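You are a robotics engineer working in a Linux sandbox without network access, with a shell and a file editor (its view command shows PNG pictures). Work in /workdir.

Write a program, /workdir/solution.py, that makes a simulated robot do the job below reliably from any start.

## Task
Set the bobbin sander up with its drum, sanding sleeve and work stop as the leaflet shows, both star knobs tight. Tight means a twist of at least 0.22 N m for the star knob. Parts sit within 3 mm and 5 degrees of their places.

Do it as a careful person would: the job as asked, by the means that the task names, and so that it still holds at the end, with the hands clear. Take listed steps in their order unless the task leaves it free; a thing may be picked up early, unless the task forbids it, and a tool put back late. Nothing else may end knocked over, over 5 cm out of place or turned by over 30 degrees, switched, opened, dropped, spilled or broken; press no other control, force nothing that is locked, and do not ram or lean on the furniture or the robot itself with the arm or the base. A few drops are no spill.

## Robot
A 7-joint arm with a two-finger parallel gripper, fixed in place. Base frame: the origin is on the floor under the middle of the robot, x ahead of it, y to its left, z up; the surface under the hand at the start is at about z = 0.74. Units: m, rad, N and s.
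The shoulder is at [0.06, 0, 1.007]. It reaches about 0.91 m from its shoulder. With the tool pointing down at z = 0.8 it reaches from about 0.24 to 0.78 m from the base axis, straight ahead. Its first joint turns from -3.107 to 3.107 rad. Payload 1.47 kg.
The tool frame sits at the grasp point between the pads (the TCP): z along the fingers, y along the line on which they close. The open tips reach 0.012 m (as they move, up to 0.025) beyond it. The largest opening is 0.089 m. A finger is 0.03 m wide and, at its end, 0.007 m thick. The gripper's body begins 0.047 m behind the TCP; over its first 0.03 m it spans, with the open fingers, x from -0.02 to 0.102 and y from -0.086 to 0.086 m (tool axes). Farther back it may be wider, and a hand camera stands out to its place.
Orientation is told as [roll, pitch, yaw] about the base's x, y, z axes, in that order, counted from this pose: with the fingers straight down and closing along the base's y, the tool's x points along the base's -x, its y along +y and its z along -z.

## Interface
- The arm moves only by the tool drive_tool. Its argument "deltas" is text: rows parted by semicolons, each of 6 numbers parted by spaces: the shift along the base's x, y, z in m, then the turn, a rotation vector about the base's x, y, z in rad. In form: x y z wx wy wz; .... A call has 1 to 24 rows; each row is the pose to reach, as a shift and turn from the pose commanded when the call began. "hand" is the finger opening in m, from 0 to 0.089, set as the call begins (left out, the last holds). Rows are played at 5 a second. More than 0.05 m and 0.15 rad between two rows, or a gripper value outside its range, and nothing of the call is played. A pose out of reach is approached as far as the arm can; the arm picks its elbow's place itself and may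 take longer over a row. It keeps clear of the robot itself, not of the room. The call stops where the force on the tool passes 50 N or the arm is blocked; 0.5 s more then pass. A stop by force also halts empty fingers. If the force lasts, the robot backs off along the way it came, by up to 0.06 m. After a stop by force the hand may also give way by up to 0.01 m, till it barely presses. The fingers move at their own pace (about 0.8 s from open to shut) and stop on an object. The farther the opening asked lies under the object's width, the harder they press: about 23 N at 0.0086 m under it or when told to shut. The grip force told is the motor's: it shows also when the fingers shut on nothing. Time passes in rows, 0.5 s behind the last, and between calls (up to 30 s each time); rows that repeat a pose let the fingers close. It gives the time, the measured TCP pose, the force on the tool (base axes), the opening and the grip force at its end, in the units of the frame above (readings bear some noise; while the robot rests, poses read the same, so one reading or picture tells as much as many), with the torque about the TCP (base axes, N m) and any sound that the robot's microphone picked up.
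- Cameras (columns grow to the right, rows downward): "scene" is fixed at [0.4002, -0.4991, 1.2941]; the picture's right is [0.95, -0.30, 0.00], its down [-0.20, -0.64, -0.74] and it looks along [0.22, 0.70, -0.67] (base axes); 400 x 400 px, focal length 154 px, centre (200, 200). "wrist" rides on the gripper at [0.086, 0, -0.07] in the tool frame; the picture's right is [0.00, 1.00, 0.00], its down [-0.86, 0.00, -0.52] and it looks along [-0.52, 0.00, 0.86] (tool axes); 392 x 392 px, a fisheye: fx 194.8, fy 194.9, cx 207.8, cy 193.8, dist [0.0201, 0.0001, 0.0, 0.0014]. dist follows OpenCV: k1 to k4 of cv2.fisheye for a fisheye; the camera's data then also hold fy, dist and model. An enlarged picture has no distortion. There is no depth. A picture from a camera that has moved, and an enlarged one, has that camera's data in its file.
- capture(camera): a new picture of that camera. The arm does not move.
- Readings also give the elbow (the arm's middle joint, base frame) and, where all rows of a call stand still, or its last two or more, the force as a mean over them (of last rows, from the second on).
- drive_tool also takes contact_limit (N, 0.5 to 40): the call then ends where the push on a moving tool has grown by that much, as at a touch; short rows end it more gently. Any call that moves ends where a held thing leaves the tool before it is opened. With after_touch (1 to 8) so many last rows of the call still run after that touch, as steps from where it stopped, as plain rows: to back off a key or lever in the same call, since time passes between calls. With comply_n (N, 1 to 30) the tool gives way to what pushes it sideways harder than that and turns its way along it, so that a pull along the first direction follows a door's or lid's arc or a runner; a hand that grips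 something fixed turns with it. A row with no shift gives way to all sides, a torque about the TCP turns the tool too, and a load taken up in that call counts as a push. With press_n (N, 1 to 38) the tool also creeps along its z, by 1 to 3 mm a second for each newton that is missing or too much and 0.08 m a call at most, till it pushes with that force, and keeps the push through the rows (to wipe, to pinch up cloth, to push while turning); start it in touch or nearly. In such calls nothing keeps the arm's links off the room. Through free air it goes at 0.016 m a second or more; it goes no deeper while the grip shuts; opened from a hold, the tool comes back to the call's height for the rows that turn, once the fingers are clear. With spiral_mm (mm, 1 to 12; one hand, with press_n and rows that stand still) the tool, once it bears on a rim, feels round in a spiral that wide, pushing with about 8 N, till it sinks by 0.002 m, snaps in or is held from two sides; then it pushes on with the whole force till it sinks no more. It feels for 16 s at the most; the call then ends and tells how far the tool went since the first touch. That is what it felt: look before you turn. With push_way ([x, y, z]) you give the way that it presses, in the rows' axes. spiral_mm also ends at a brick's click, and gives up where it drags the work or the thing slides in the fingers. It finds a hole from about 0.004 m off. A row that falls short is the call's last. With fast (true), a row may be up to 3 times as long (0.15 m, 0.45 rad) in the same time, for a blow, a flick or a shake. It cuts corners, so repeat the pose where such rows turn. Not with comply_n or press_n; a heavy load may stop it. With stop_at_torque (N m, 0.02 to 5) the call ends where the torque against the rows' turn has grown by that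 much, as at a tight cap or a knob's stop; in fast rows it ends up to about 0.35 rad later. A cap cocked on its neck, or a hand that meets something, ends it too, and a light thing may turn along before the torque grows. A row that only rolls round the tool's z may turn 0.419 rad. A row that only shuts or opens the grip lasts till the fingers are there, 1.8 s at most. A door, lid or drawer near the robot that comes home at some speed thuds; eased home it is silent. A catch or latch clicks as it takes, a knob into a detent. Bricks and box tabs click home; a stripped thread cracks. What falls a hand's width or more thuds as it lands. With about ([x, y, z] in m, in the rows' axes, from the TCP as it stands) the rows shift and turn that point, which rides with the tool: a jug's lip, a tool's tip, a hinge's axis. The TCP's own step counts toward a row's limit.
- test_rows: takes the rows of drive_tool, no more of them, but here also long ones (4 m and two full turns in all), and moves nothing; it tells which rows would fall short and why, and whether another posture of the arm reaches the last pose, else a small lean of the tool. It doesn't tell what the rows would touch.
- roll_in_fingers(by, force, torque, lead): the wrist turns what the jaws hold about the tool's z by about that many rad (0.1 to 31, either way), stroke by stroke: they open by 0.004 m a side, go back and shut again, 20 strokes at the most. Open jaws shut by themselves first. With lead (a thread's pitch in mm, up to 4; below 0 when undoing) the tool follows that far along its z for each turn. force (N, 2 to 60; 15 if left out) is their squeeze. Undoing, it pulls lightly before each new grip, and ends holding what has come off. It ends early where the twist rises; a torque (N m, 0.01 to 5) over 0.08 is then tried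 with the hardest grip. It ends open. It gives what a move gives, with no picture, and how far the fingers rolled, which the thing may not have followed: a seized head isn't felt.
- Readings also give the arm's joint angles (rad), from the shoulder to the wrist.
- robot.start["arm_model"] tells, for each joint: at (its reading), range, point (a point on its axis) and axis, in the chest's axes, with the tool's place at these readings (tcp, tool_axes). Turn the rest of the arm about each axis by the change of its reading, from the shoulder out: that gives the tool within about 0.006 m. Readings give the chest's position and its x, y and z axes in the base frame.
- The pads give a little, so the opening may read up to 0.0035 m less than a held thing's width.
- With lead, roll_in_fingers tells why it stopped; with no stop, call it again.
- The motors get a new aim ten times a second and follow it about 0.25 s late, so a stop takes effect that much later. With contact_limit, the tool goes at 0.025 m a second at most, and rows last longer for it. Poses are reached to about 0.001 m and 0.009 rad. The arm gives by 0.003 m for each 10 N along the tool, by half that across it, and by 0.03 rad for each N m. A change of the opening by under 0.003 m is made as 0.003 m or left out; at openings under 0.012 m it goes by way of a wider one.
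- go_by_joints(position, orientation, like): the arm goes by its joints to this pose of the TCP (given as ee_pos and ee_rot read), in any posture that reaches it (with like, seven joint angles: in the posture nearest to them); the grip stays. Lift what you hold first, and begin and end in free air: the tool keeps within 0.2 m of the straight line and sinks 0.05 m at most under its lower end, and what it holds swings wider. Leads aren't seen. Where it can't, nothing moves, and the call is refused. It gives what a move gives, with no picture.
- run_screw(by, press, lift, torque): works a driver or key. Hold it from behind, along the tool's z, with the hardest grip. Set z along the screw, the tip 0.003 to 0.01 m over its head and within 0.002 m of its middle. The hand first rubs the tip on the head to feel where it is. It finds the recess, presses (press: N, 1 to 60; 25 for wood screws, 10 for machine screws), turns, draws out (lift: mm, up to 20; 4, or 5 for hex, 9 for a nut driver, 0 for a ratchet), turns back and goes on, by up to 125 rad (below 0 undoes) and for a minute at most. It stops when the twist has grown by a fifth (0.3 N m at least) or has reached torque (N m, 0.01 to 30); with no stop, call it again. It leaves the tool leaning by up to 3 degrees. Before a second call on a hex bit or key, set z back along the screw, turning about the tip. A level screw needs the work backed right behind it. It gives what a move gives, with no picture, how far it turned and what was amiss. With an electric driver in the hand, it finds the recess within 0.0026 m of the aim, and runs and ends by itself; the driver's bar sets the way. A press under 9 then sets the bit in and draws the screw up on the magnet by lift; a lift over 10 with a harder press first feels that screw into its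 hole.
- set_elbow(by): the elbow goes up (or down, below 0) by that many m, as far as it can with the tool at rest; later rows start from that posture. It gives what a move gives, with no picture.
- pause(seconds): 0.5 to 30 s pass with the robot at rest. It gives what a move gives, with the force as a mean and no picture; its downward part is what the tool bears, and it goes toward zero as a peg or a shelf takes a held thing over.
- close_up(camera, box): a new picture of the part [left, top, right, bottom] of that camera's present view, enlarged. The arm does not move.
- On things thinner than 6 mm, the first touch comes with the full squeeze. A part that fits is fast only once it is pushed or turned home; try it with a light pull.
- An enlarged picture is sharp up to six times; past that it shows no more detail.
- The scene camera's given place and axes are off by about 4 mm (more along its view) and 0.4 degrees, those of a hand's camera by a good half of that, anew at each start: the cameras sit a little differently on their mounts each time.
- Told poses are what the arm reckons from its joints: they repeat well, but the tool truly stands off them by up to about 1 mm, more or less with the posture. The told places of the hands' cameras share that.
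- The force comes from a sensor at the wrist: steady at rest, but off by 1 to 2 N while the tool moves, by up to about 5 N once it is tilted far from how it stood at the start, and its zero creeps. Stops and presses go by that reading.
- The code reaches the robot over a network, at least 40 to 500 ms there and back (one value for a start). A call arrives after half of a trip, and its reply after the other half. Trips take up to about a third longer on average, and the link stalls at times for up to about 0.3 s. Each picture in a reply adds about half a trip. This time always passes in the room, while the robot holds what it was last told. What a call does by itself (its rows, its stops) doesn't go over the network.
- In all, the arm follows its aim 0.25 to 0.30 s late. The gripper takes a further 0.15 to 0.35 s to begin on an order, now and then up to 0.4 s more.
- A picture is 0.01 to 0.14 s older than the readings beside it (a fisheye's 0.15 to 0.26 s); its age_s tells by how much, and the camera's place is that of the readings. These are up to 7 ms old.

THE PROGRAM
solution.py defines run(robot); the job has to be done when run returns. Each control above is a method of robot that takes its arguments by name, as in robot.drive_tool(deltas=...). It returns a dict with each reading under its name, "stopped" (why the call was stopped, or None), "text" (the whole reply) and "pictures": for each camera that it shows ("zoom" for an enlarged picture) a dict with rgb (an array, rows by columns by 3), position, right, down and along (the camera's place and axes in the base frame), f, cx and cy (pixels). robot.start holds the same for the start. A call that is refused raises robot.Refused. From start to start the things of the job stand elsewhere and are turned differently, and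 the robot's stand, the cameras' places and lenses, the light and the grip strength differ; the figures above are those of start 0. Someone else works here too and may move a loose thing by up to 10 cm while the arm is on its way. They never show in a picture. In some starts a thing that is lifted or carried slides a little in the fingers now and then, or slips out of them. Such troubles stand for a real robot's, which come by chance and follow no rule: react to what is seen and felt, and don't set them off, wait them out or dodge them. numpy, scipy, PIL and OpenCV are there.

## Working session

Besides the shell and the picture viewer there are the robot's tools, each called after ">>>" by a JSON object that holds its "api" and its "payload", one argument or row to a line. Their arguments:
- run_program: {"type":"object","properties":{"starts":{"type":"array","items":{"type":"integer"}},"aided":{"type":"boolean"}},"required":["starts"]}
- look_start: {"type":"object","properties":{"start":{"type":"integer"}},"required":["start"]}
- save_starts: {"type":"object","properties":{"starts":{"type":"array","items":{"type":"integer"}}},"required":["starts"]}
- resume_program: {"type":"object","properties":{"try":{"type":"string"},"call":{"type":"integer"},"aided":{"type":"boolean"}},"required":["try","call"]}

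Start 0 reads:
t: 0.0
ee_pos: [0.3846, -0.1066, 1.1213]
ee_rot: [0.0, 0.0, 0.0]
wrist_force: [0.0, 0.0, 0.0]
ft_torque: [0.0, 0.0, 0.0]
grip_width: 0.0887
grip_force: 0.0
joint angles: [-1.62, -0.801, 0.78, 1.981, 0.539, 1.763, 2.238]
elbow: [0.106, 0.182, 1.238]
chest position: [-0.0001, 0.0002, 1.0069]
chest axes: [[1.0, 0.0004, 0.0], [-0.0004, 1.0, 0.0], [0.0, 0.0, 1.0]]
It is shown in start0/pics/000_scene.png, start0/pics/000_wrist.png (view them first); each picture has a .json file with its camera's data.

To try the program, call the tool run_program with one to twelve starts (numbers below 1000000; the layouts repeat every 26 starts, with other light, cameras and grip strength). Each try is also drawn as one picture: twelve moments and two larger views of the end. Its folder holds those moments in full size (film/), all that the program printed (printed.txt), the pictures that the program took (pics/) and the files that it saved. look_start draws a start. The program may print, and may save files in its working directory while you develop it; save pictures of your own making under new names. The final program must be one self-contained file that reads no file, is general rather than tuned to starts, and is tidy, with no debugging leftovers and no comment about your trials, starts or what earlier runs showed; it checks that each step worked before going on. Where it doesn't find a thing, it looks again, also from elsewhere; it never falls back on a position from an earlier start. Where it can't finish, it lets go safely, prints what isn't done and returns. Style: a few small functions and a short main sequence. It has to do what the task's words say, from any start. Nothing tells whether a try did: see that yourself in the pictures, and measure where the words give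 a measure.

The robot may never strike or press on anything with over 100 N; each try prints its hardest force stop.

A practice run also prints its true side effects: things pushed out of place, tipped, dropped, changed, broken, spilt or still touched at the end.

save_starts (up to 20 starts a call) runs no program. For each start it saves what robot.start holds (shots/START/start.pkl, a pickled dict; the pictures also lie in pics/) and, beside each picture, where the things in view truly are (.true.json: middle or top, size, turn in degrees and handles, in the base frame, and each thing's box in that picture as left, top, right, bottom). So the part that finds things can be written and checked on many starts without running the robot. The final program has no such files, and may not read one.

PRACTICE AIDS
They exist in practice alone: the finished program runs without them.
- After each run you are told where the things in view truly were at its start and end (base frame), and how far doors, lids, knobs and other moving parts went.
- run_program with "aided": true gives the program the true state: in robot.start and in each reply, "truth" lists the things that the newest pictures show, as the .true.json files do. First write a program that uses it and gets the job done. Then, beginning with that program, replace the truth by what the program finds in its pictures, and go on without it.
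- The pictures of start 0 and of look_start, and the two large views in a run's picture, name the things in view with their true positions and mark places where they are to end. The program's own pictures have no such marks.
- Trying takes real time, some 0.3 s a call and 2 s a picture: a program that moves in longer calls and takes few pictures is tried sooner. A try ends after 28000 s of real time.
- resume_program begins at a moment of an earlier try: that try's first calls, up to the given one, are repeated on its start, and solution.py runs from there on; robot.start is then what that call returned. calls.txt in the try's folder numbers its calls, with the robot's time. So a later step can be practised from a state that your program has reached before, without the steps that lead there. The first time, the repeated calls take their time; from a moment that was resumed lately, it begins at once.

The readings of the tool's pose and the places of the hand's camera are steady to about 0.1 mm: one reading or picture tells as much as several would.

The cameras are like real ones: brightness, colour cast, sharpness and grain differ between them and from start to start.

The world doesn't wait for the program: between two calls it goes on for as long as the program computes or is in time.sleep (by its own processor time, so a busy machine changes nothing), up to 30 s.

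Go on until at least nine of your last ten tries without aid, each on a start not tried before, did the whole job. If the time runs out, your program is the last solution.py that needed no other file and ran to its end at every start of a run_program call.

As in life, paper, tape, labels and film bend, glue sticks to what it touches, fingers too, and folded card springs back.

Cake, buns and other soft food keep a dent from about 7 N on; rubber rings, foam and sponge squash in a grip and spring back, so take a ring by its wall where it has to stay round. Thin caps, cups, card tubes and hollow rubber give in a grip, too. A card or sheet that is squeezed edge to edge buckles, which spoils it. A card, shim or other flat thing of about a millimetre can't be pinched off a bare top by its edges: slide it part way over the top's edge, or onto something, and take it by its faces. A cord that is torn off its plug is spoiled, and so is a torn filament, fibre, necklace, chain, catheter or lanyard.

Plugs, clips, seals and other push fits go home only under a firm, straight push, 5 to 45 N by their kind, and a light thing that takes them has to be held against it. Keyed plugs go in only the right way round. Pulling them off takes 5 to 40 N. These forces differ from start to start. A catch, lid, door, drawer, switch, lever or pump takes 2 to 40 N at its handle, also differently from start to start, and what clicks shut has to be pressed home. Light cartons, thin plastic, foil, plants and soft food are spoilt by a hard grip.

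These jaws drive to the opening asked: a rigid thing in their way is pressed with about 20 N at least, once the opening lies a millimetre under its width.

```bash
cd /workdir; ls -laR . | head -50; cat start0/pics/*.json; nproc; python3 --version
```

```text
.:
total 16
drwxr-xr-x  4 agent agent 4096 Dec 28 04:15 .
drwxr-xr-x 22 root  root  4096 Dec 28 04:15 ..
drwxr-xr-x  2 agent agent 4096 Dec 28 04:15 pics
drwxr-xr-x  3 agent agent 4096 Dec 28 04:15 start0

./pics:
total 8
drwxr-xr-x 2 agent agent 4096 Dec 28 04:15 .
drwxr-xr-x 4 agent agent 4096 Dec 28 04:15 ..

./start0:
total 12
drwxr-xr-x 3 agent agent 4096 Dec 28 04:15 .
drwxr-xr-x 4 agent agent 4096 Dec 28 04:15 ..
drwxr-xr-x 2 agent agent 4096 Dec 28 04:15 pics

./start0/pics:
total 488
drwxr-xr-x 2 agent agent   4096 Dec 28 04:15 .
drwxr-xr-x 3 agent agent   4096 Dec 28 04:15 ..
-rw-r--r-- 1 agent agent    198 Jan  1  1970 000_scene.json
-rw-r--r-- 1 agent agent 241023 Jan  1  1970 000_scene.png
-rw-r--r-- 1 agent agent    265 Jan  1  1970 000_wrist.json
-rw-r--r-- 1 agent agent 241613 Jan  1  1970 000_wrist.png
{"position": [0.4002, -0.4991, 1.2941], "right": [0.9535, -0.3014, 0.0], "down": [-0.2033, -0.6431, -0.7383], "along": [0.2225, 0.704, -0.6745], "f": 153.9, "cx": 200.0, "cy": 200.0, "age_s": 0.042}{"position": [0.299, -0.1071, 1.1911], "right": [-0.0004, 1.0, -0.0], "down": [0.8563, 0.0003, 0.5164], "along": [0.5164, 0.0001, -0.8563], "f": 194.8, "cx": 207.8, "cy": 193.8, "fy": 194.9, "dist": [0.0201, 0.0001, 0.0, 0.0014], "model": "fisheye", "age_s": 0.226}2
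Python 3.13.15
```

View /workdir/start0/pics/000_scene.png

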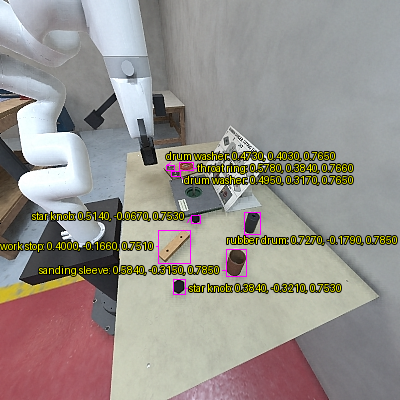

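View /workdir/start0/pics/000_wrist.png

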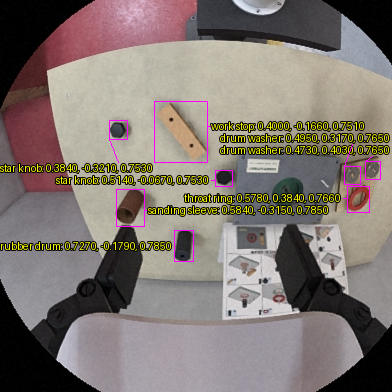

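>>> {"api": "save_starts", "payload": {
  "starts": [0,1,2,3,4,5,6,7,8,9,10,11,12,13,14,15,16,17,18,19]
}}

```text
shots/0: start.pkl, pics/000_scene.true.json, pics/000_wrist.true.json
shots/1: start.pkl, pics/000_scene.true.json, pics/000_wrist.true.json
shots/2: start.pkl, pics/000_scene.true.json, pics/000_wrist.true.json
shots/3: start.pkl, pics/000_scene.true.json, pics/000_wrist.true.json
shots/4: start.pkl, pics/000_scene.true.json, pics/000_wrist.true.json
shots/5: start.pkl, pics/000_scene.true.json, pics/000_wrist.true.json
shots/6: start.pkl, pics/000_scene.true.json, pics/000_wrist.true.json
shots/7: start.pkl, pics/000_scene.true.json, pics/000_wrist.true.json
shots/8: start.pkl, pics/000_scene.true.json, pics/000_wrist.true.json
shots/9: start.pkl, pics/000_scene.true.json, pics/000_wrist.true.json
shots/10: start.pkl, pics/000_scene.true.json, pics/000_wrist.true.json
shots/11: start.pkl, pics/000_scene.true.json, pics/000_wrist.true.json
shots/12: start.pkl, pics/000_scene.true.json, pics/000_wrist.true.json
shots/13: start.pkl, pics/000_scene.true.json, pics/000_wrist.true.json
shots/14: start.pkl, pics/000_scene.true.json, pics/000_wrist.true.json
shots/15: start.pkl, pics/000_scene.true.json, pics/000_wrist.true.json
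shots/16: start.pkl, pics/000_scene.true.json, pics/000_wrist.true.json
shots/17: start.pkl, pics/000_scene.true.json, pics/000_wrist.true.json
shots/18: start.pkl, pics/000_scene.true.json, pics/000_wrist.true.json
shots/19: start.pkl, pics/000_scene.true.json, pics/000_wrist.true.json
```

>>> {"api": "look_start", "payload": {
  "start": 1
}}

```text
t: 0.0
ee_pos: [0.1505, 0.399, 1.1247]
ee_rot: [0.0, 0.001, 0.002]
wrist_force: [0.0, 0.0, 0.0]
ft_torque: [0.0, 0.0, 0.0]
grip_width: 0.0887
grip_force: 0.0
joint angles: [1.34, -0.216, 0.007, 1.819, 0.002, 1.539, -1.796]
elbow: [0.0569, -0.011, 1.3039]
chest position: [-0.0002, -0.0001, 1.0071]
chest axes: [[1.0, 0.0, 0.0], [0.0, 1.0, 0.0], [0.0, 0.0, 1.0]]
pictures: runs/002_start1/pics/000_scene.png, runs/002_start1/pics/000_wrist.png
```

```bash
cd /workdir; ls -R shots/0 runs; cat shots/0/pics/000_scene.true.json; echo; cat shots/0/pics/000_wrist.true.json; python3 -c "
import pickle
d=pickle.load(open('shots/0/start.pkl','rb'))
for k,v in d.items():
    if k!='pictures': print(k, v)
for k,v in d['pictures'].items():
    print(k,{a:(b if a!='rgb' else b.shape) for a,b in v.items()})
"
```

```text
runs:
002_start1

runs/002_start1:
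pics

runs/002_start1/pics:
000_scene.json
000_scene.png
000_wrist.json
000_wrist.png

shots/0:
pics
start.pkl

shots/0/pics:
000_scene.json
000_scene.png
000_scene.true.json
000_wrist.json
000_wrist.png
000_wrist.true.json
{"time_s": 0.0, "things": [{"name": "drum washer", "centre": [0.473, 0.403, 0.765], "size": [0.054, 0.054, 0.006], "yaw": -76.0, "tilt": 0, "foot_top_z": [0.762, 0.768], "box": [166, 165, 174, 170]}, {"name": "throat ring", "centre": [0.578, 0.384, 0.766], "size": [0.092, 0.092, 0.008], "yaw": -76.0, "tilt": 0, "foot_top_z": [0.762, 0.77], "box": [179, 162, 193, 170]}, {"name": "rubber drum", "centre": [0.727, -0.179, 0.785], "size": [0.048, 0.048, 0.09], "yaw": 9.0, "tilt": 0, "foot_top_z": [0.74, 0.83], "box": [244, 212, 260, 234]}, {"name": "sanding sleeve", "centre": [0.584, -0.315, 0.785], "size": [0.054, 0.054, 0.09], "yaw": -165.0, "tilt": 0, "foot_top_z": [0.74, 0.829], "box": [226, 249, 246, 276]}, {"name": "drum washer", "centre": [0.495, 0.317, 0.765], "size": [0.054, 0.054, 0.006], "yaw": -76.0, "tilt": 0, "foot_top_z": [0.762, 0.768], "box": [171, 171, 180, 176]}, {"name": "work stop", "centre": [0.4, -0.166, 0.751], "size": [0.038, 0.14, 0.022], "yaw": -55.0, "tilt": 0, "foot_top_z": [0.74, 0.762], "box": [158, 230, 190, 263]}, {"name": "star knob", "centre": [0.384, -0.321, 0.753], "size": [0.041, 0.035, 0.027], "yaw": -101.0, "tilt": 0, "foot_top_z": [0.74, 0.767], "box": [173, 279, 185, 294]}, {"name": "star knob", "centre": [0.514, -0.067, 0.753], "size": [0.041, 0.035, 0.027], "yaw": 74.0, "tilt": 0, "foot_top_z": [0.74, 0.767], "box": [191, 215, 200, 223]}]}
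{"time_s": 0.0, "things": [{"name": "drum washer", "centre": [0.473, 0.403, 0.765], "size": [0.054, 0.054, 0.006], "yaw": -76.0, "tilt": 0, "foot_top_z": [0.762, 0.768], "box": [365, 161, 380, 179]}, {"name": "throat ring", "centre": [0.578, 0.384, 0.766], "size": [0.092, 0.092, 0.008], "yaw": -76.0, "tilt": 0, "foot_top_z": [0.762, 0.77], "box": [347, 186, 369, 212]}, {"name": "rubber drum", "centre": [0.727, -0.179, 0.785], "size": [0.048, 0.048, 0.09], "yaw": 9.0, "tilt": 0, "foot_top_z": [0.74, 0.83], "box": [174, 230, 193, 261]}, {"name": "sanding sleeve", "centre": [0.584, -0.315, 0.785], "size": [0.054, 0.054, 0.09], "yaw": -165.0, "tilt": 0, "foot_top_z": [0.74, 0.829], "box": [116, 189, 144, 226]}, {"name": "drum washer", "centre": [0.495, 0.317, 0.765], "size": [0.054, 0.054, 0.006], "yaw": -76.0, "tilt": 0, "foot_top_z": [0.762, 0.768], "box": [344, 166, 360, 184]}, {"name": "work stop", "centre": [0.4, -0.166, 0.751], "size": [0.038, 0.14, 0.022], "yaw": -55.0, "tilt": 0, "foot_top_z": [0.74, 0.762], "box": [154, 101, 207, 162]}, {"name": "star knob", "centre": [0.384, -0.321, 0.753], "size": [0.041, 0.035, 0.027], "yaw": -101.0, "tilt": 0, "foot_top_z": [0.74, 0.767], "box": [109, 120, 127, 139]}, {"name": "star knob", "centre": [0.514, -0.067, 0.753], "size": [0.041, 0.035, 0.027], "yaw": 74.0, "tilt": 0, "foot_top_z": [0.74, 0.767], "box": [215, 170, 232, 186]}]}stopped None
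text t: 0.0
ee_pos: [0.3846, -0.1066, 1.1213]
ee_rot: [0.0, 0.0, 0.0]
wrist_force: [0.0, 0.0, 0.0]
ft_torque: [0.0, 0.0, 0.0]
grip_width: 0.0887
grip_force: 0.0
joint angles: [-1.62, -0.801, 0.78, 1.981, 0.539, 1.763, 2.238]
elbow: [0.106, 0.182, 1.238]
chest position: [-0.0001, 0.0002, 1.0069]
chest axes: [[1.0, 0.0004, 0.0], [-0.0004, 1.0, 0.0], [0.0, 0.0, 1.0]]
t 0.0
ee_pos [0.3846, -0.1066, 1.1213]
ee_rot [0.0, 0.0, 0.0]
wrist_force [0.0, 0.0, 0.0]
ft_torque [0.0, 0.0, 0.0]
grip_width 0.0887
grip_force 0.0
joint angles [-1.62, -0.801, 0.78, 1.981, 0.539, 1.763, 2.238]
elbow [0.106, 0.182, 1.238]
chest position [-0.0001, 0.0002, 1.0069]
chest axes [[1.0, 0.0004, 0.0], [-0.0004, 1.0, 0.0], [0.0, 0.0, 1.0]]
arm_model {'at': [-1.61949, -0.80093, 0.77999, 1.98182, 0.53983, 1.76191, 2.23786], 'range': [[-3.05433, 3.05433], [-2.02458, 2.05949], [-3.05433, 3.05433], [-0.05236, 3.15905], [-3.05433, 3.05433], [-1.65806, 3.10669], [-3.05433, 3.05433]], 'point': [[0.06, 0.0, 0.0], [0.06, 0.0, 0.0], [0.0702, 0.2101, 0.2039], [0.1059, 0.1824, 0.2307], [0.3376, -0.0471, 0.361], [0.3376, -0.0471, 0.361], [0.3846, -0.1068, 0.264]], 'axis': [[0.0, 0.0, 1.0], [0.9988, -0.0487, 0.0], [0.035, 0.7172, 0.696], [0.7339, 0.4543, -0.505], [0.6079, -0.771, 0.1899], [0.7853, 0.6191, -0.0003], [-0.0003, -0.0001, -1.0]], 'slides': [False, False, False, False, False, False, False], 'tcp': [0.3845, -0.1068, 0.1142], 'tool_axes': [[-1.0, -0.0005, 0.0003], [-0.0005, 1.0, -0.0001], [-0.0003, -0.0001, -1.0]]}
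scene {'position': array([ 0.4002, -0.4991,  1.2941]), 'right': array([ 0.9535, -0.3014,  0.    ]), 'down': array([-0.2033, -0.6431, -0.7383]), 'along': array([ 0.2225,  0.704 , -0.6745]), 'f': 153.9, 'cx': 200.0, 'cy': 200.0, 'age_s': 0.042, 'rgb': (400, 400, 3)}
wrist {'position': array([ 0.299 , -0.1071,  1.1911]), 'right': array([-4.e-04,  1.e+00, -0.e+00]), 'down': array([8.563e-01, 3.000e-04, 5.164e-01]), 'along': array([ 5.164e-01,  1.000e-04, -8.563e-01]), 'f': 194.8, 'cx': 207.8, 'cy': 193.8, 'fy': 194.9, 'dist': array([0.0201, 0.0001, 0.    , 0.0014]), 'model': 'fisheye', 'age_s': 0.226, 'rgb': (392, 392, 3)}
```

View /workdir/runs/002_start1/pics/000_scene.png

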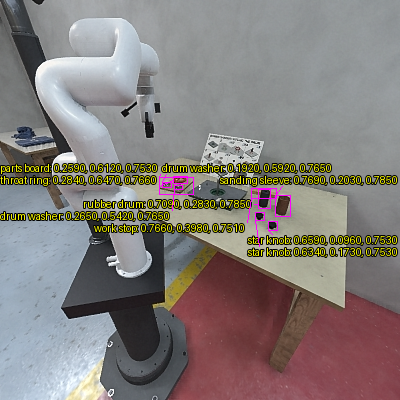

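View /workdir/runs/002_start1/pics/000_wrist.png

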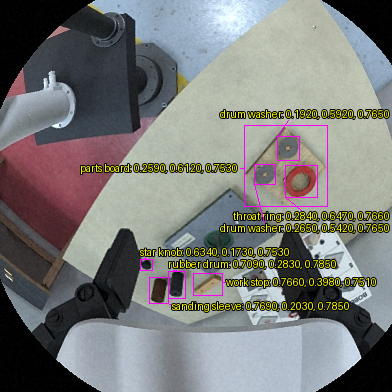

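```bash
cd /workdir; cat > /tmp/ov.py <<'E'
import pickle, json, numpy as np
from PIL import Image
ims=[];imw=[]
for s in range(20):
    d=pickle.load(open(f'shots/{s}/start.pkl','rb'))
    ims.append(d['pictures']['scene']['rgb']); imw.append(d['pictures']['wrist']['rgb'])
    print('---',s,d['ee_pos'],d['ee_rot'],d['chest position'], d['pictures']['scene']['position'], d['pictures']['scene']['f'], d['pictures']['wrist']['f'],d['pictures']['wrist']['rgb'].shape, d['pictures']['scene']['rgb'].shape)
    seen=set()
    for c in ('scene','wrist'):
        for t in json.load(open(f'shots/{s}/pics/000_{c}.true.json'))['things']:
            k=(t['name'],tuple(t['centre']))
            if k in seen: continue
            seen.add(k); print('   ',t['name'],t['centre'],t['size'],t['yaw'],t['foot_top_z'], {a:b for a,b in t.items() if a not in('name','centre','size','yaw','foot_top_z','box','tilt')})
for nm,L in (('scene',ims),('wrist',imw)):
    for j in range(2):
        M=np.zeros((400*3,400*4,3),np.uint8)
        for i,im in enumerate(L[j*12:j*12+12]):
            M[i//4*400:i//4*400+im.shape[0],i%4*400:i%4*400+im.shape[1]]=im[:400,:400]
        Image.fromarray(M).save(f'/tmp/m_{nm}{j}.png')
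E
python3 /tmp/ov.py
```

```text
--- 0 [0.3846, -0.1066, 1.1213] [0.0, 0.0, 0.0] [-0.0001, 0.0002, 1.0069] [ 0.4002 -0.4991  1.2941] 153.9 194.8 (392, 392, 3) (400, 400, 3)
    drum washer [0.473, 0.403, 0.765] [0.054, 0.054, 0.006] -76.0 [0.762, 0.768] {}
    throat ring [0.578, 0.384, 0.766] [0.092, 0.092, 0.008] -76.0 [0.762, 0.77] {}
    rubber drum [0.727, -0.179, 0.785] [0.048, 0.048, 0.09] 9.0 [0.74, 0.83] {}
    sanding sleeve [0.584, -0.315, 0.785] [0.054, 0.054, 0.09] -165.0 [0.74, 0.829] {}
    drum washer [0.495, 0.317, 0.765] [0.054, 0.054, 0.006] -76.0 [0.762, 0.768] {}
    work stop [0.4, -0.166, 0.751] [0.038, 0.14, 0.022] -55.0 [0.74, 0.762] {}
    star knob [0.384, -0.321, 0.753] [0.041, 0.035, 0.027] -101.0 [0.74, 0.767] {}
    star knob [0.514, -0.067, 0.753] [0.041, 0.035, 0.027] 74.0 [0.74, 0.767] {}
--- 1 [0.1505, 0.399, 1.1247] [0.0, 0.001, 0.002] [-0.0002, -0.0001, 1.0071] [ 0.2202 -0.499   1.2943] 184.8 194.8 (392, 392, 3) (400, 400, 3)
    drum washer [0.192, 0.592, 0.765] [0.054, 0.054, 0.006] -35.0 [0.762, 0.768] {}
    throat ring [0.284, 0.647, 0.766] [0.092, 0.092, 0.008] -35.0 [0.762, 0.77] {}
    rubber drum [0.709, 0.283, 0.785] [0.048, 0.048, 0.09] -36.0 [0.74, 0.83] {}
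    sanding sleeve [0.769, 0.203, 0.785] [0.054, 0.054, 0.09] 159.0 [0.74, 0.829] {}
    drum washer [0.265, 0.542, 0.765] [0.054, 0.054, 0.006] -35.0 [0.762, 0.768] {}
    work stop [0.766, 0.398, 0.751] [0.038, 0.14, 0.022] -126.0 [0.74, 0.762] {}
    star knob [0.659, 0.096, 0.753] [0.041, 0.035, 0.027] 6.0 [0.74, 0.767] {}
    star knob [0.634, 0.173, 0.753] [0.041, 0.035, 0.027] 115.0 [0.74, 0.767] {}
    parts board [0.259, 0.612, 0.753] [0.156, 0.175, 0.027] -35.0 [0.74, 0.766] {}
--- 2 [0.408, 0.3442, 1.0562] [-0.002, 0.002, 0.0] [0.0, 0.0, 1.007] [ 0.2205 -0.4992  1.4542] 160.2 194.8 (392, 392, 3) (400, 400, 3)
    drum washer [0.482, 0.308, 0.765] [0.054, 0.054, 0.006] -84.0 [0.762, 0.768] {}
    throat ring [0.583, 0.273, 0.766] [0.092, 0.092, 0.008] -84.0 [0.762, 0.77] {}
    rubber drum [0.492, -0.353, 0.785] [0.048, 0.048, 0.09] -114.0 [0.74, 0.83] {}
    sanding sleeve [0.58, -0.323, 0.785] [0.054, 0.054, 0.09] 146.0 [0.74, 0.829] {}
    drum washer [0.49, 0.22, 0.765] [0.054, 0.054, 0.006] -84.0 [0.762, 0.768] {}
    work stop [0.558, -0.21, 0.751] [0.038, 0.14, 0.022] -61.0 [0.74, 0.762] {}
    star knob [0.698, -0.247, 0.753] [0.041, 0.035, 0.027] 90.0 [0.74, 0.767] {}
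    star knob [0.4, -0.198, 0.753] [0.041, 0.035, 0.027] 94.0 [0.74, 0.767] {}
    parts board [0.54, 0.269, 0.753] [0.156, 0.175, 0.027] -84.0 [0.74, 0.766] {}
--- 3 [0.4045, 0.2251, 1.0534] [0.0, 0.0, 0.002] [-0.0001, -0.0, 1.007] [ 0.0508 -0.4994  1.2942] 170.9 194.8 (392, 392, 3) (400, 400, 3)
    drum washer [0.416, 0.299, 0.765] [0.054, 0.054, 0.006] -72.0 [0.762, 0.768] {}
    throat ring [0.522, 0.287, 0.766] [0.092, 0.092, 0.008] -72.0 [0.762, 0.77] {}
    rubber drum [0.76, -0.233, 0.785] [0.048, 0.048, 0.09] -102.0 [0.74, 0.83] {}
    sanding sleeve [0.351, -0.28, 0.785] [0.054, 0.054, 0.09] -73.0 [0.74, 0.829] {}
    drum washer [0.442, 0.216, 0.765] [0.054, 0.054, 0.006] -72.0 [0.762, 0.768] {}
    work stop [0.604, -0.212, 0.751] [0.038, 0.14, 0.022] 120.0 [0.74, 0.762] {}
    star knob [0.606, -0.333, 0.753] [0.041, 0.035, 0.027] 123.0 [0.74, 0.767] {}
    star knob [0.495, -0.307, 0.753] [0.041, 0.035, 0.027] -20.0 [0.74, 0.767] {}
    parts board [0.481, 0.274, 0.753] [0.156, 0.175, 0.027] -72.0 [0.74, 0.766] {}
--- 4 [0.4117, 0.0078, 1.0993] [0.002, -0.001, -0.003] [0.0, 0.0, 1.007] [0.2204 0.4991 1.2943] 167.8 194.8 (392, 392, 3) (400, 400, 3)
    drum washer [0.55, 0.322, 0.765] [0.054, 0.054, 0.006] -114.0 [0.762, 0.768] {}
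    throat ring [0.62, 0.242, 0.766] [0.092, 0.092, 0.008] -114.0 [0.762, 0.77] {}
    rubber drum [0.492, -0.248, 0.785] [0.048, 0.048, 0.09] -89.0 [0.74, 0.83] {}
    sanding sleeve [0.373, -0.453, 0.785] [0.054, 0.054, 0.09] -53.0 [0.74, 0.829] {}
    drum washer [0.514, 0.242, 0.765] [0.054, 0.054, 0.006] -114.0 [0.762, 0.768] {}
    work stop [0.661, -0.258, 0.751] [0.038, 0.14, 0.022] 13.0 [0.74, 0.762] {}
    star knob [0.343, -0.3, 0.753] [0.041, 0.035, 0.027] 113.0 [0.74, 0.767] {}
    star knob [0.594, -0.502, 0.753] [0.041, 0.035, 0.027] -176.0 [0.74, 0.767] {}
--- 5 [0.3664, 0.3438, 1.0914] [-0.002, 0.002, 0.002] [-0.0, 0.0, 1.0071] [ 0.2205 -0.4993  1.4541] 150.2 194.8 (392, 392, 3) (400, 400, 3)
    drum washer [0.559, 0.409, 0.765] [0.054, 0.054, 0.006] -104.0 [0.762, 0.768] {}
    throat ring [0.643, 0.343, 0.766] [0.092, 0.092, 0.008] -104.0 [0.762, 0.77] {}
    rubber drum [0.45, -0.333, 0.785] [0.048, 0.048, 0.09] 119.0 [0.74, 0.83] {}
    sanding sleeve [0.836, -0.247, 0.785] [0.054, 0.054, 0.09] 67.0 [0.74, 0.829] {}
    drum washer [0.538, 0.323, 0.765] [0.054, 0.054, 0.006] -104.0 [0.762, 0.768] {}
    work stop [0.567, -0.131, 0.751] [0.038, 0.14, 0.022] -112.0 [0.74, 0.762] {}
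    star knob [0.635, -0.33, 0.753] [0.041, 0.035, 0.027] 126.0 [0.74, 0.767] {}
    star knob [0.44, -0.212, 0.753] [0.041, 0.035, 0.027] -13.0 [0.74, 0.767] {}
    parts board [0.601, 0.353, 0.753] [0.156, 0.175, 0.027] -104.0 [0.74, 0.766] {}
--- 6 [0.3855, 0.0715, 1.1029] [0.0, 0.0, 0.0] [-0.0, 0.0001, 1.007] [0.2205 0.4998 1.4539] 168.8 194.8 (392, 392, 3) (400, 400, 3)
    drum washer [0.258, 0.61, 0.765] [0.054, 0.054, 0.006] -30.0 [0.762, 0.768] {}
    throat ring [0.345, 0.671, 0.766] [0.092, 0.092, 0.008] -30.0 [0.762, 0.77] {}
    rubber drum [0.704, 0.164, 0.785] [0.048, 0.048, 0.09] 116.0 [0.74, 0.83] {}
    sanding sleeve [0.783, 0.25, 0.785] [0.054, 0.054, 0.09] 48.0 [0.74, 0.829] {}
    drum washer [0.334, 0.565, 0.765] [0.054, 0.054, 0.006] -30.0 [0.762, 0.768] {}
    work stop [0.611, 0.296, 0.751] [0.038, 0.14, 0.022] -50.0 [0.74, 0.762] {}
    star knob [0.729, 0.09, 0.753] [0.041, 0.035, 0.027] 153.0 [0.74, 0.767] {}
    star knob [0.484, 0.146, 0.753] [0.041, 0.035, 0.027] 18.0 [0.74, 0.767] {}
--- 7 [0.3796, 0.1645, 1.052] [0.002, -0.002, 0.0] [-0.0, -0.0001, 1.007] [ 0.0506 -0.6492  1.2943] 200.5 194.8 (392, 392, 3) (400, 400, 3)
    drum washer [0.577, 0.403, 0.765] [0.054, 0.054, 0.006] -65.0 [0.762, 0.768] {}
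    throat ring [0.684, 0.404, 0.766] [0.092, 0.092, 0.008] -65.0 [0.762, 0.77] {}
    rubber drum [0.596, -0.152, 0.785] [0.048, 0.048, 0.09] -95.0 [0.74, 0.83] {}
    sanding sleeve [0.488, -0.298, 0.785] [0.054, 0.054, 0.09] 107.0 [0.74, 0.829] {}
    drum washer [0.614, 0.323, 0.765] [0.054, 0.054, 0.006] -65.0 [0.762, 0.768] {}
    work stop [0.447, -0.11, 0.751] [0.038, 0.14, 0.022] 136.0 [0.74, 0.762] {}
    star knob [0.691, -0.223, 0.753] [0.041, 0.035, 0.027] -161.0 [0.74, 0.767] {}
    star knob [0.288, -0.181, 0.753] [0.041, 0.035, 0.027] 106.0 [0.74, 0.767] {}
--- 8 [0.2234, -0.2831, 1.1503] [0.0, 0.0, 0.0] [0.0, -0.0, 1.0071] [0.4003 0.4992 1.4541] 150.6 194.8 (392, 392, 3) (400, 400, 3)
    drum washer [0.5, 0.276, 0.765] [0.054, 0.054, 0.006] -82.0 [0.762, 0.768] {}
    throat ring [0.602, 0.245, 0.766] [0.092, 0.092, 0.008] -82.0 [0.762, 0.77] {}
    rubber drum [0.557, -0.431, 0.785] [0.048, 0.048, 0.09] 165.0 [0.74, 0.83] {}
    sanding sleeve [0.413, -0.076, 0.785] [0.054, 0.054, 0.09] -109.0 [0.74, 0.829] {}
    drum washer [0.512, 0.189, 0.765] [0.054, 0.054, 0.006] -82.0 [0.762, 0.768] {}
    work stop [0.5, -0.247, 0.751] [0.038, 0.14, 0.022] -100.0 [0.74, 0.762] {}
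    star knob [0.517, -0.326, 0.753] [0.041, 0.035, 0.027] 109.0 [0.74, 0.767] {}
    star knob [0.693, -0.292, 0.753] [0.041, 0.035, 0.027] 160.0 [0.74, 0.767] {}
--- 9 [0.3915, 0.0039, 1.0498] [-0.002, 0.0, 0.0] [-0.0001, -0.0001, 1.0069] [0.2199 0.649  1.2942] 150.9 194.8 (392, 392, 3) (400, 400, 3)
    drum washer [0.423, 0.42, 0.765] [0.054, 0.054, 0.006] -111.0 [0.762, 0.768] {}
    throat ring [0.497, 0.344, 0.766] [0.092, 0.092, 0.008] -111.0 [0.762, 0.77] {}
    rubber drum [0.412, -0.108, 0.785] [0.048, 0.048, 0.09] 93.0 [0.74, 0.83] {}
    sanding sleeve [0.682, -0.099, 0.785] [0.054, 0.054, 0.09] 153.0 [0.74, 0.829] {}
    drum washer [0.39, 0.338, 0.765] [0.054, 0.054, 0.006] -111.0 [0.762, 0.768] {}
    work stop [0.544, -0.09, 0.751] [0.038, 0.14, 0.022] 77.0 [0.74, 0.762] {}
    star knob [0.582, -0.172, 0.753] [0.041, 0.035, 0.027] -9.0 [0.74, 0.767] {}
    star knob [0.362, 0.071, 0.753] [0.041, 0.035, 0.027] -122.0 [0.74, 0.767] {}
--- 10 [0.0052, 0.4865, 1.1103] [0.0, 0.0, 0.002] [-0.0, -0.0002, 1.0071] [0.3996 0.6495 1.454 ] 176.0 194.8 (392, 392, 3) (400, 400, 3)
    drum washer [0.048, 0.662, 0.765] [0.054, 0.054, 0.006] -39.0 [0.762, 0.768] {}
    throat ring [0.143, 0.71, 0.766] [0.092, 0.092, 0.008] -39.0 [0.762, 0.77] {}
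    rubber drum [0.322, 0.198, 0.785] [0.048, 0.048, 0.09] -121.0 [0.74, 0.83] {}
    sanding sleeve [0.631, 0.413, 0.785] [0.054, 0.054, 0.09] -40.0 [0.74, 0.829] {}
    drum washer [0.117, 0.607, 0.765] [0.054, 0.054, 0.006] -39.0 [0.762, 0.768] {}
    work stop [0.262, 0.334, 0.751] [0.038, 0.14, 0.022] -127.0 [0.74, 0.762] {}
    star knob [0.463, 0.237, 0.753] [0.041, 0.035, 0.027] 164.0 [0.74, 0.767] {}
    star knob [0.76, 0.461, 0.753] [0.041, 0.035, 0.027] -45.0 [0.74, 0.767] {}
    parts board [0.117, 0.677, 0.753] [0.156, 0.175, 0.027] -39.0 [0.74, 0.766] {}
--- 11 [0.4104, 0.114, 1.0654] [0.0, 0.0, 0.002] [-0.0001, -0.0002, 1.007] [0.0514 0.4991 1.2939] 205.3 194.8 (392, 392, 3) (400, 400, 3)
    drum washer [0.583, 0.538, 0.765] [0.054, 0.054, 0.006] -113.0 [0.762, 0.768] {}
    throat ring [0.654, 0.459, 0.766] [0.092, 0.092, 0.008] -113.0 [0.762, 0.77] {}
    rubber drum [0.716, -0.052, 0.785] [0.048, 0.048, 0.09] 76.0 [0.74, 0.83] {}
    sanding sleeve [0.6, -0.26, 0.785] [0.054, 0.054, 0.09] 13.0 [0.74, 0.829] {}
    drum washer [0.548, 0.457, 0.765] [0.054, 0.054, 0.006] -113.0 [0.762, 0.768] {}
    work stop [0.423, -0.166, 0.751] [0.038, 0.14, 0.022] -138.0 [0.74, 0.762] {}
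    star knob [0.546, 0.036, 0.753] [0.041, 0.035, 0.027] 161.0 [0.74, 0.767] {}
    star knob [0.325, 0.036, 0.753] [0.041, 0.035, 0.027] -75.0 [0.74, 0.767] {}
--- 12 [0.4191, -0.0301, 1.1179] [-0.005, 0.002, -0.002] [0.0001, -0.0, 1.0068] [0.2205 0.6492 1.2943] 172.3 194.8 (392, 392, 3) (400, 400, 3)
    drum washer [0.595, 0.404, 0.765] [0.054, 0.054, 0.006] -89.0 [0.762, 0.768] {}
    throat ring [0.693, 0.361, 0.766] [0.092, 0.092, 0.008] -89.0 [0.762, 0.77] {}
    rubber drum [0.587, -0.12, 0.785] [0.048, 0.048, 0.09] 179.0 [0.74, 0.83] {}
    sanding sleeve [0.533, -0.252, 0.785] [0.054, 0.054, 0.09] -104.0 [0.74, 0.829] {}
    drum washer [0.596, 0.316, 0.765] [0.054, 0.054, 0.006] -89.0 [0.762, 0.768] {}
    work stop [0.368, -0.192, 0.751] [0.038, 0.14, 0.022] 132.0 [0.74, 0.762] {}
    star knob [0.41, -0.343, 0.753] [0.041, 0.035, 0.027] -77.0 [0.74, 0.767] {}
    star knob [0.716, -0.231, 0.753] [0.041, 0.035, 0.027] -149.0 [0.74, 0.767] {}
--- 13 [0.3909, -0.0262, 1.1164] [0.0, 0.0, 0.0] [-0.0001, 0.0001, 1.007] [0.2203 0.649  1.2943] 176.8 194.8 (392, 392, 3) (400, 400, 3)
    drum washer [0.522, 0.401, 0.765] [0.054, 0.054, 0.006] -59.0 [0.762, 0.768] {}
    throat ring [0.627, 0.413, 0.766] [0.092, 0.092, 0.008] -59.0 [0.762, 0.77] {}
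    rubber drum [0.727, -0.236, 0.785] [0.048, 0.048, 0.09] 34.0 [0.74, 0.83] {}
    sanding sleeve [0.275, -0.207, 0.785] [0.054, 0.054, 0.09] -146.0 [0.74, 0.829] {}
    drum washer [0.567, 0.326, 0.765] [0.054, 0.054, 0.006] -59.0 [0.762, 0.768] {}
    work stop [0.439, -0.129, 0.751] [0.038, 0.14, 0.022] 171.0 [0.74, 0.762] {}
    star knob [0.514, -0.283, 0.753] [0.041, 0.035, 0.027] 108.0 [0.74, 0.767] {}
    star knob [0.564, -0.092, 0.753] [0.041, 0.035, 0.027] -142.0 [0.74, 0.767] {}
--- 14 [0.3757, -0.1091, 1.1214] [0.004, 0.002, -0.002] [-0.0001, 0.0001, 1.0069] [ 0.0505 -0.6493  1.4541] 173.8 194.8 (392, 392, 3) (400, 400, 3)
    drum washer [0.447, 0.309, 0.765] [0.054, 0.054, 0.006] -62.0 [0.762, 0.768] {}
    throat ring [0.554, 0.315, 0.766] [0.092, 0.092, 0.008] -62.0 [0.762, 0.77] {}
    rubber drum [0.487, -0.21, 0.785] [0.048, 0.048, 0.09] 77.0 [0.74, 0.83] {}
    sanding sleeve [0.765, -0.288, 0.785] [0.054, 0.054, 0.09] -62.0 [0.74, 0.829] {}
    drum washer [0.488, 0.231, 0.765] [0.054, 0.054, 0.006] -62.0 [0.762, 0.768] {}
    work stop [0.648, -0.162, 0.751] [0.038, 0.14, 0.022] 86.0 [0.74, 0.762] {}
    star knob [0.459, -0.055, 0.753] [0.041, 0.035, 0.027] -97.0 [0.74, 0.767] {}
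    star knob [0.345, -0.222, 0.753] [0.041, 0.035, 0.027] -84.0 [0.74, 0.767] {}
--- 15 [0.1156, 0.5155, 1.0781] [0.002, 0.0, -0.005] [-0.0, 0.0001, 1.0069] [ 0.4    -0.4991  1.4542] 175.5 194.8 (392, 392, 3) (400, 400, 3)
    drum washer [0.136, 0.648, 0.765] [0.054, 0.054, 0.006] -45.0 [0.762, 0.768] {}
    throat ring [0.236, 0.684, 0.766] [0.092, 0.092, 0.008] -45.0 [0.762, 0.77] {}
    rubber drum [0.474, 0.168, 0.785] [0.048, 0.048, 0.09] -70.0 [0.74, 0.83] {}
    sanding sleeve [0.657, 0.221, 0.785] [0.054, 0.054, 0.09] -95.0 [0.74, 0.829] {}
    drum washer [0.198, 0.585, 0.765] [0.054, 0.054, 0.006] -45.0 [0.762, 0.768] {}
    work stop [0.618, 0.393, 0.751] [0.038, 0.14, 0.022] -137.0 [0.74, 0.762] {}
    star knob [0.51, 0.349, 0.753] [0.041, 0.035, 0.027] 110.0 [0.74, 0.767] {}
    star knob [0.752, 0.157, 0.753] [0.041, 0.035, 0.027] -137.0 [0.74, 0.767] {}
    parts board [0.206, 0.655, 0.753] [0.156, 0.175, 0.027] -45.0 [0.74, 0.766] {}
--- 16 [0.3052, 0.097, 1.1559] [0.0, 0.0, 0.002] [0.0001, -0.0001, 1.0069] [0.4001 0.499  1.2942] 148.7 194.8 (392, 392, 3) (400, 400, 3)
    drum washer [0.651, 0.387, 0.765] [0.054, 0.054, 0.006] -93.0 [0.762, 0.768] {}
    throat ring [0.746, 0.338, 0.766] [0.092, 0.092, 0.008] -93.0 [0.762, 0.77] {}
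    rubber drum [0.463, -0.247, 0.785] [0.048, 0.048, 0.09] -95.0 [0.74, 0.83] {}
    sanding sleeve [0.728, -0.167, 0.785] [0.054, 0.054, 0.09] -169.0 [0.74, 0.829] {}
    drum washer [0.646, 0.3, 0.765] [0.054, 0.054, 0.006] -93.0 [0.762, 0.768] {}
    work stop [0.454, -0.092, 0.751] [0.038, 0.14, 0.022] 37.0 [0.74, 0.762] {}
    star knob [0.658, -0.059, 0.753] [0.041, 0.035, 0.027] -59.0 [0.74, 0.767] {}
    star knob [0.639, -0.201, 0.753] [0.041, 0.035, 0.027] 12.0 [0.74, 0.767] {}
--- 17 [0.3947, 0.294, 1.143] [0.0, -0.002, 0.002] [-0.0, -0.0001, 1.007] [0.2203 0.6493 1.2941] 134.0 194.8 (392, 392, 3) (400, 400, 3)
    drum washer [0.138, 0.524, 0.765] [0.054, 0.054, 0.006] -38.0 [0.762, 0.768] {}
    throat ring [0.232, 0.574, 0.766] [0.092, 0.092, 0.008] -38.0 [0.762, 0.77] {}
    rubber drum [0.353, 0.276, 0.785] [0.048, 0.048, 0.09] -24.0 [0.74, 0.83] {}
    sanding sleeve [0.721, 0.181, 0.785] [0.054, 0.054, 0.09] 134.0 [0.74, 0.829] {}
    drum washer [0.207, 0.47, 0.765] [0.054, 0.054, 0.006] -38.0 [0.762, 0.768] {}
    work stop [0.531, 0.097, 0.751] [0.038, 0.14, 0.022] 64.0 [0.74, 0.762] {}
    star knob [0.62, 0.313, 0.753] [0.041, 0.035, 0.027] 165.0 [0.74, 0.767] {}
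    star knob [0.43, 0.161, 0.753] [0.041, 0.035, 0.027] -48.0 [0.74, 0.767] {}
--- 18 [0.3707, -0.1273, 1.1033] [0.0, -0.001, 0.0] [0.0002, -0.0001, 1.007] [ 0.0509 -0.4994  1.2945] 187.5 194.8 (392, 392, 3) (400, 400, 3)
    drum washer [0.539, 0.366, 0.765] [0.054, 0.054, 0.006] -75.0 [0.762, 0.768] {}
    throat ring [0.644, 0.348, 0.766] [0.092, 0.092, 0.008] -75.0 [0.762, 0.77] {}
    rubber drum [0.46, -0.069, 0.785] [0.048, 0.048, 0.09] 154.0 [0.74, 0.83] {}
    sanding sleeve [0.58, -0.348, 0.785] [0.054, 0.054, 0.09] 8.0 [0.74, 0.829] {}
    drum washer [0.561, 0.28, 0.765] [0.054, 0.054, 0.006] -75.0 [0.762, 0.768] {}
    work stop [0.687, -0.275, 0.751] [0.038, 0.14, 0.022] -91.0 [0.74, 0.762] {}
    star knob [0.542, -0.161, 0.753] [0.041, 0.035, 0.027] 17.0 [0.74, 0.767] {}
    star knob [0.614, -0.184, 0.753] [0.041, 0.035, 0.027] -30.0 [0.74, 0.767] {}
--- 19 [0.4213, 0.1469, 1.1268] [-0.002, -0.001, 0.004] [-0.0, -0.0002, 1.0071] [0.2204 0.4997 1.4538] 144.9 194.8 (392, 392, 3) (400, 400, 3)
    drum washer [0.139, 0.61, 0.765] [0.054, 0.054, 0.006] -22.0 [0.762, 0.768] {}
    throat ring [0.216, 0.683, 0.766] [0.092, 0.092, 0.008] -22.0 [0.762, 0.77] {}
    rubber drum [0.539, 0.153, 0.785] [0.048, 0.048, 0.09] 9.0 [0.74, 0.83] {}
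    sanding sleeve [0.598, 0.359, 0.785] [0.054, 0.054, 0.09] -133.0 [0.74, 0.829] {}
    drum washer [0.221, 0.577, 0.765] [0.054, 0.054, 0.006] -22.0 [0.762, 0.768] {}
    work stop [0.637, 0.08, 0.751] [0.038, 0.14, 0.022] -67.0 [0.74, 0.762] {}
    star knob [0.38, 0.312, 0.753] [0.041, 0.035, 0.027] -84.0 [0.74, 0.767] {}
    star knob [0.791, 0.323, 0.753] [0.041, 0.035, 0.027] -145.0 [0.74, 0.767] {}
```

View /tmp/m_scene0.png

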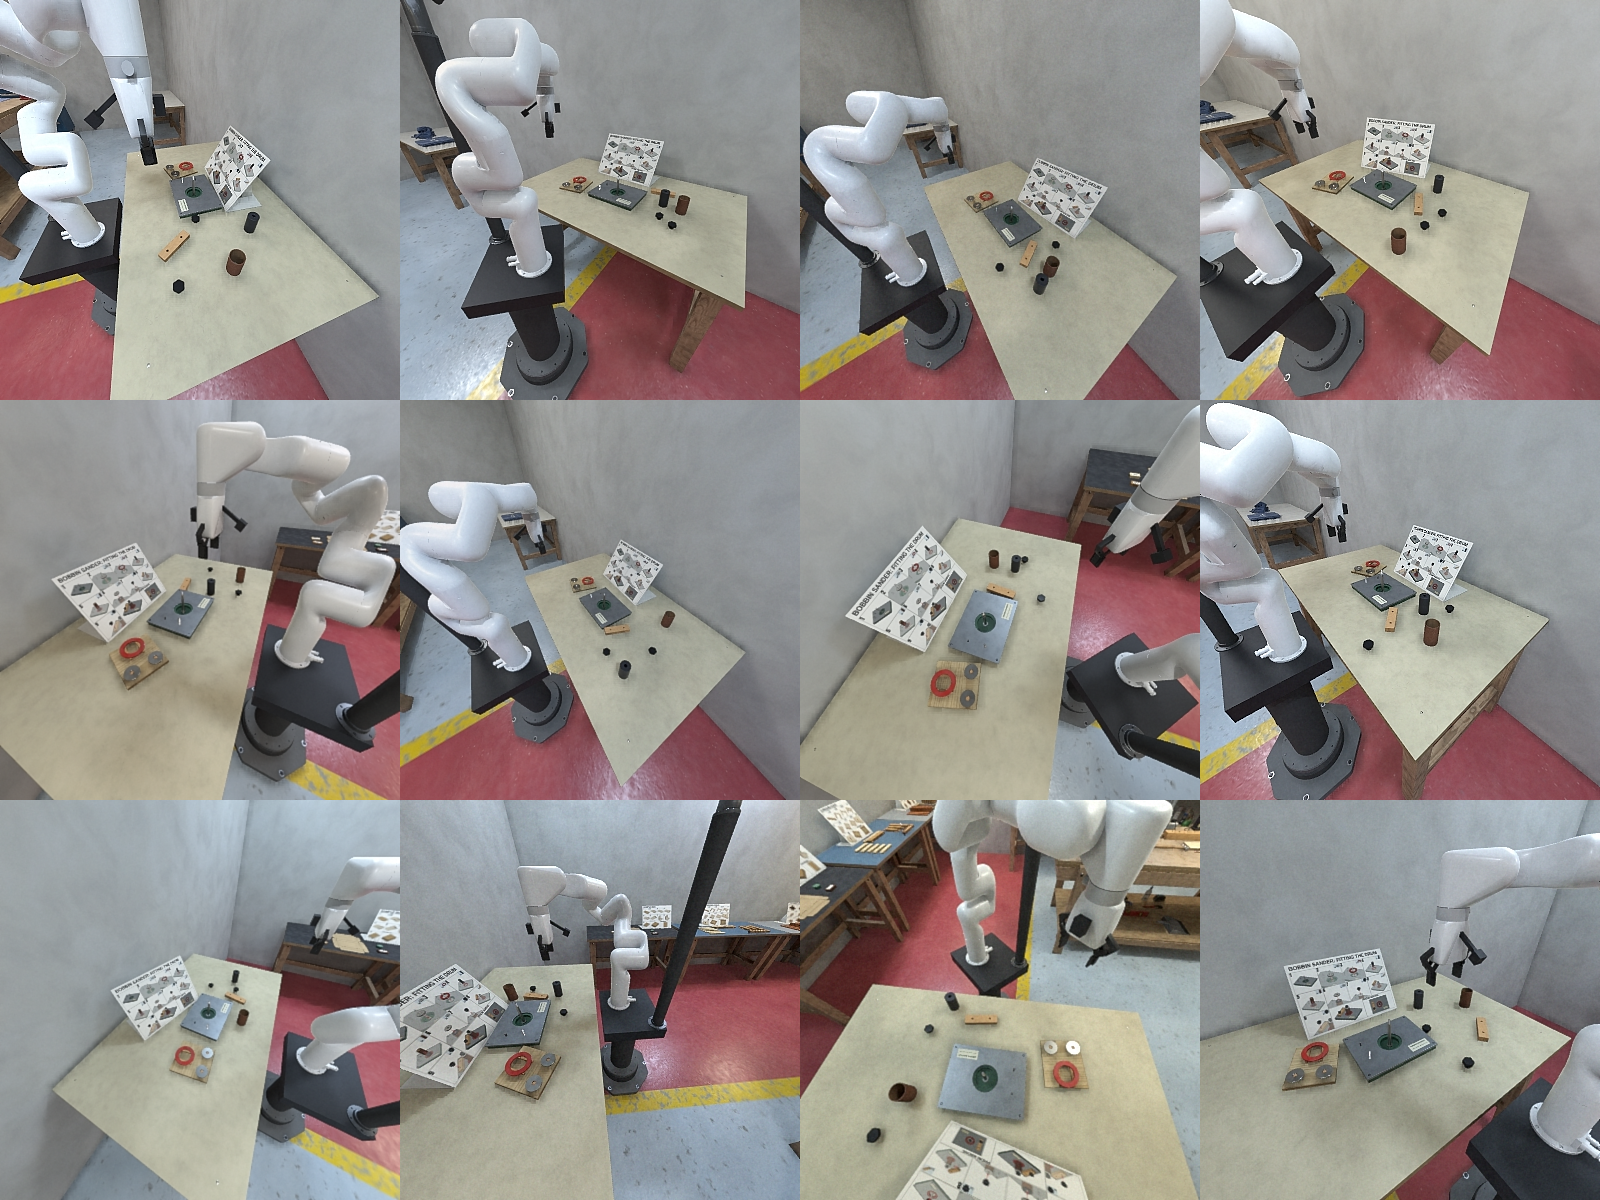

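View /tmp/m_wrist0.png

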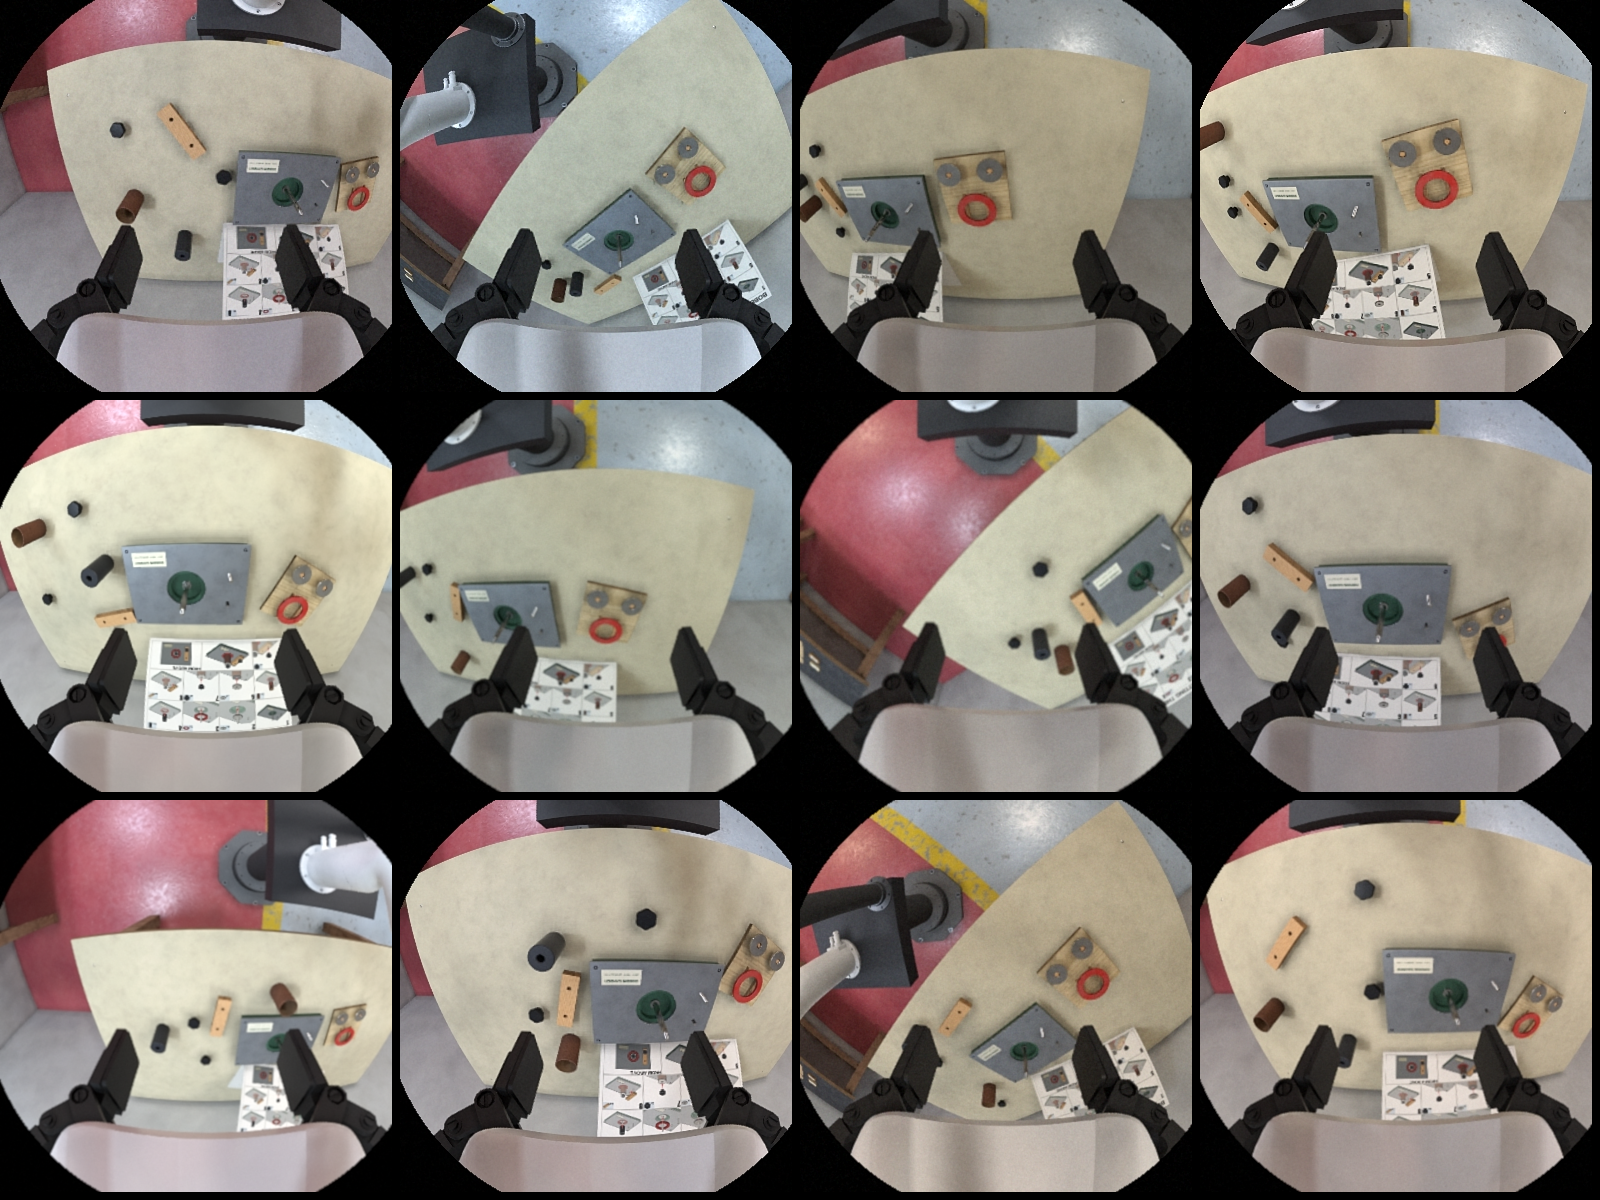

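```bash
cd /workdir; cat > solution.py <<'E'
import numpy as np
def run(robot):
    print(dir(robot))
    r=robot.close_up(camera='scene', box=[75,145,205,245])
    print(r['text']); print({k:{a:(b if a!='rgb' else b.shape) for a,b in v.items()} for k,v in r['pictures'].items()})
    for bx in ([80,150,147,217],[130,145,197,212],[85,180,152,247],[135,175,202,242],[140,210,240,290],[75,230,145,300]):
        r=robot.close_up(camera='scene', box=bx)
    r=robot.close_up(camera='wrist', box=[170,130,330,250])
    print(r['text']); print({k:{a:(b if a!='rgb' else b.shape) for a,b in v.items()} for k,v in r['pictures'].items()})
    r=robot.drive_tool(deltas='0.03 0 0 0 0 0')
    print(r['text']); print(r.keys(), r['pictures'].keys())
    print(r.get('truth'))
E
```

```text
(no output)
```

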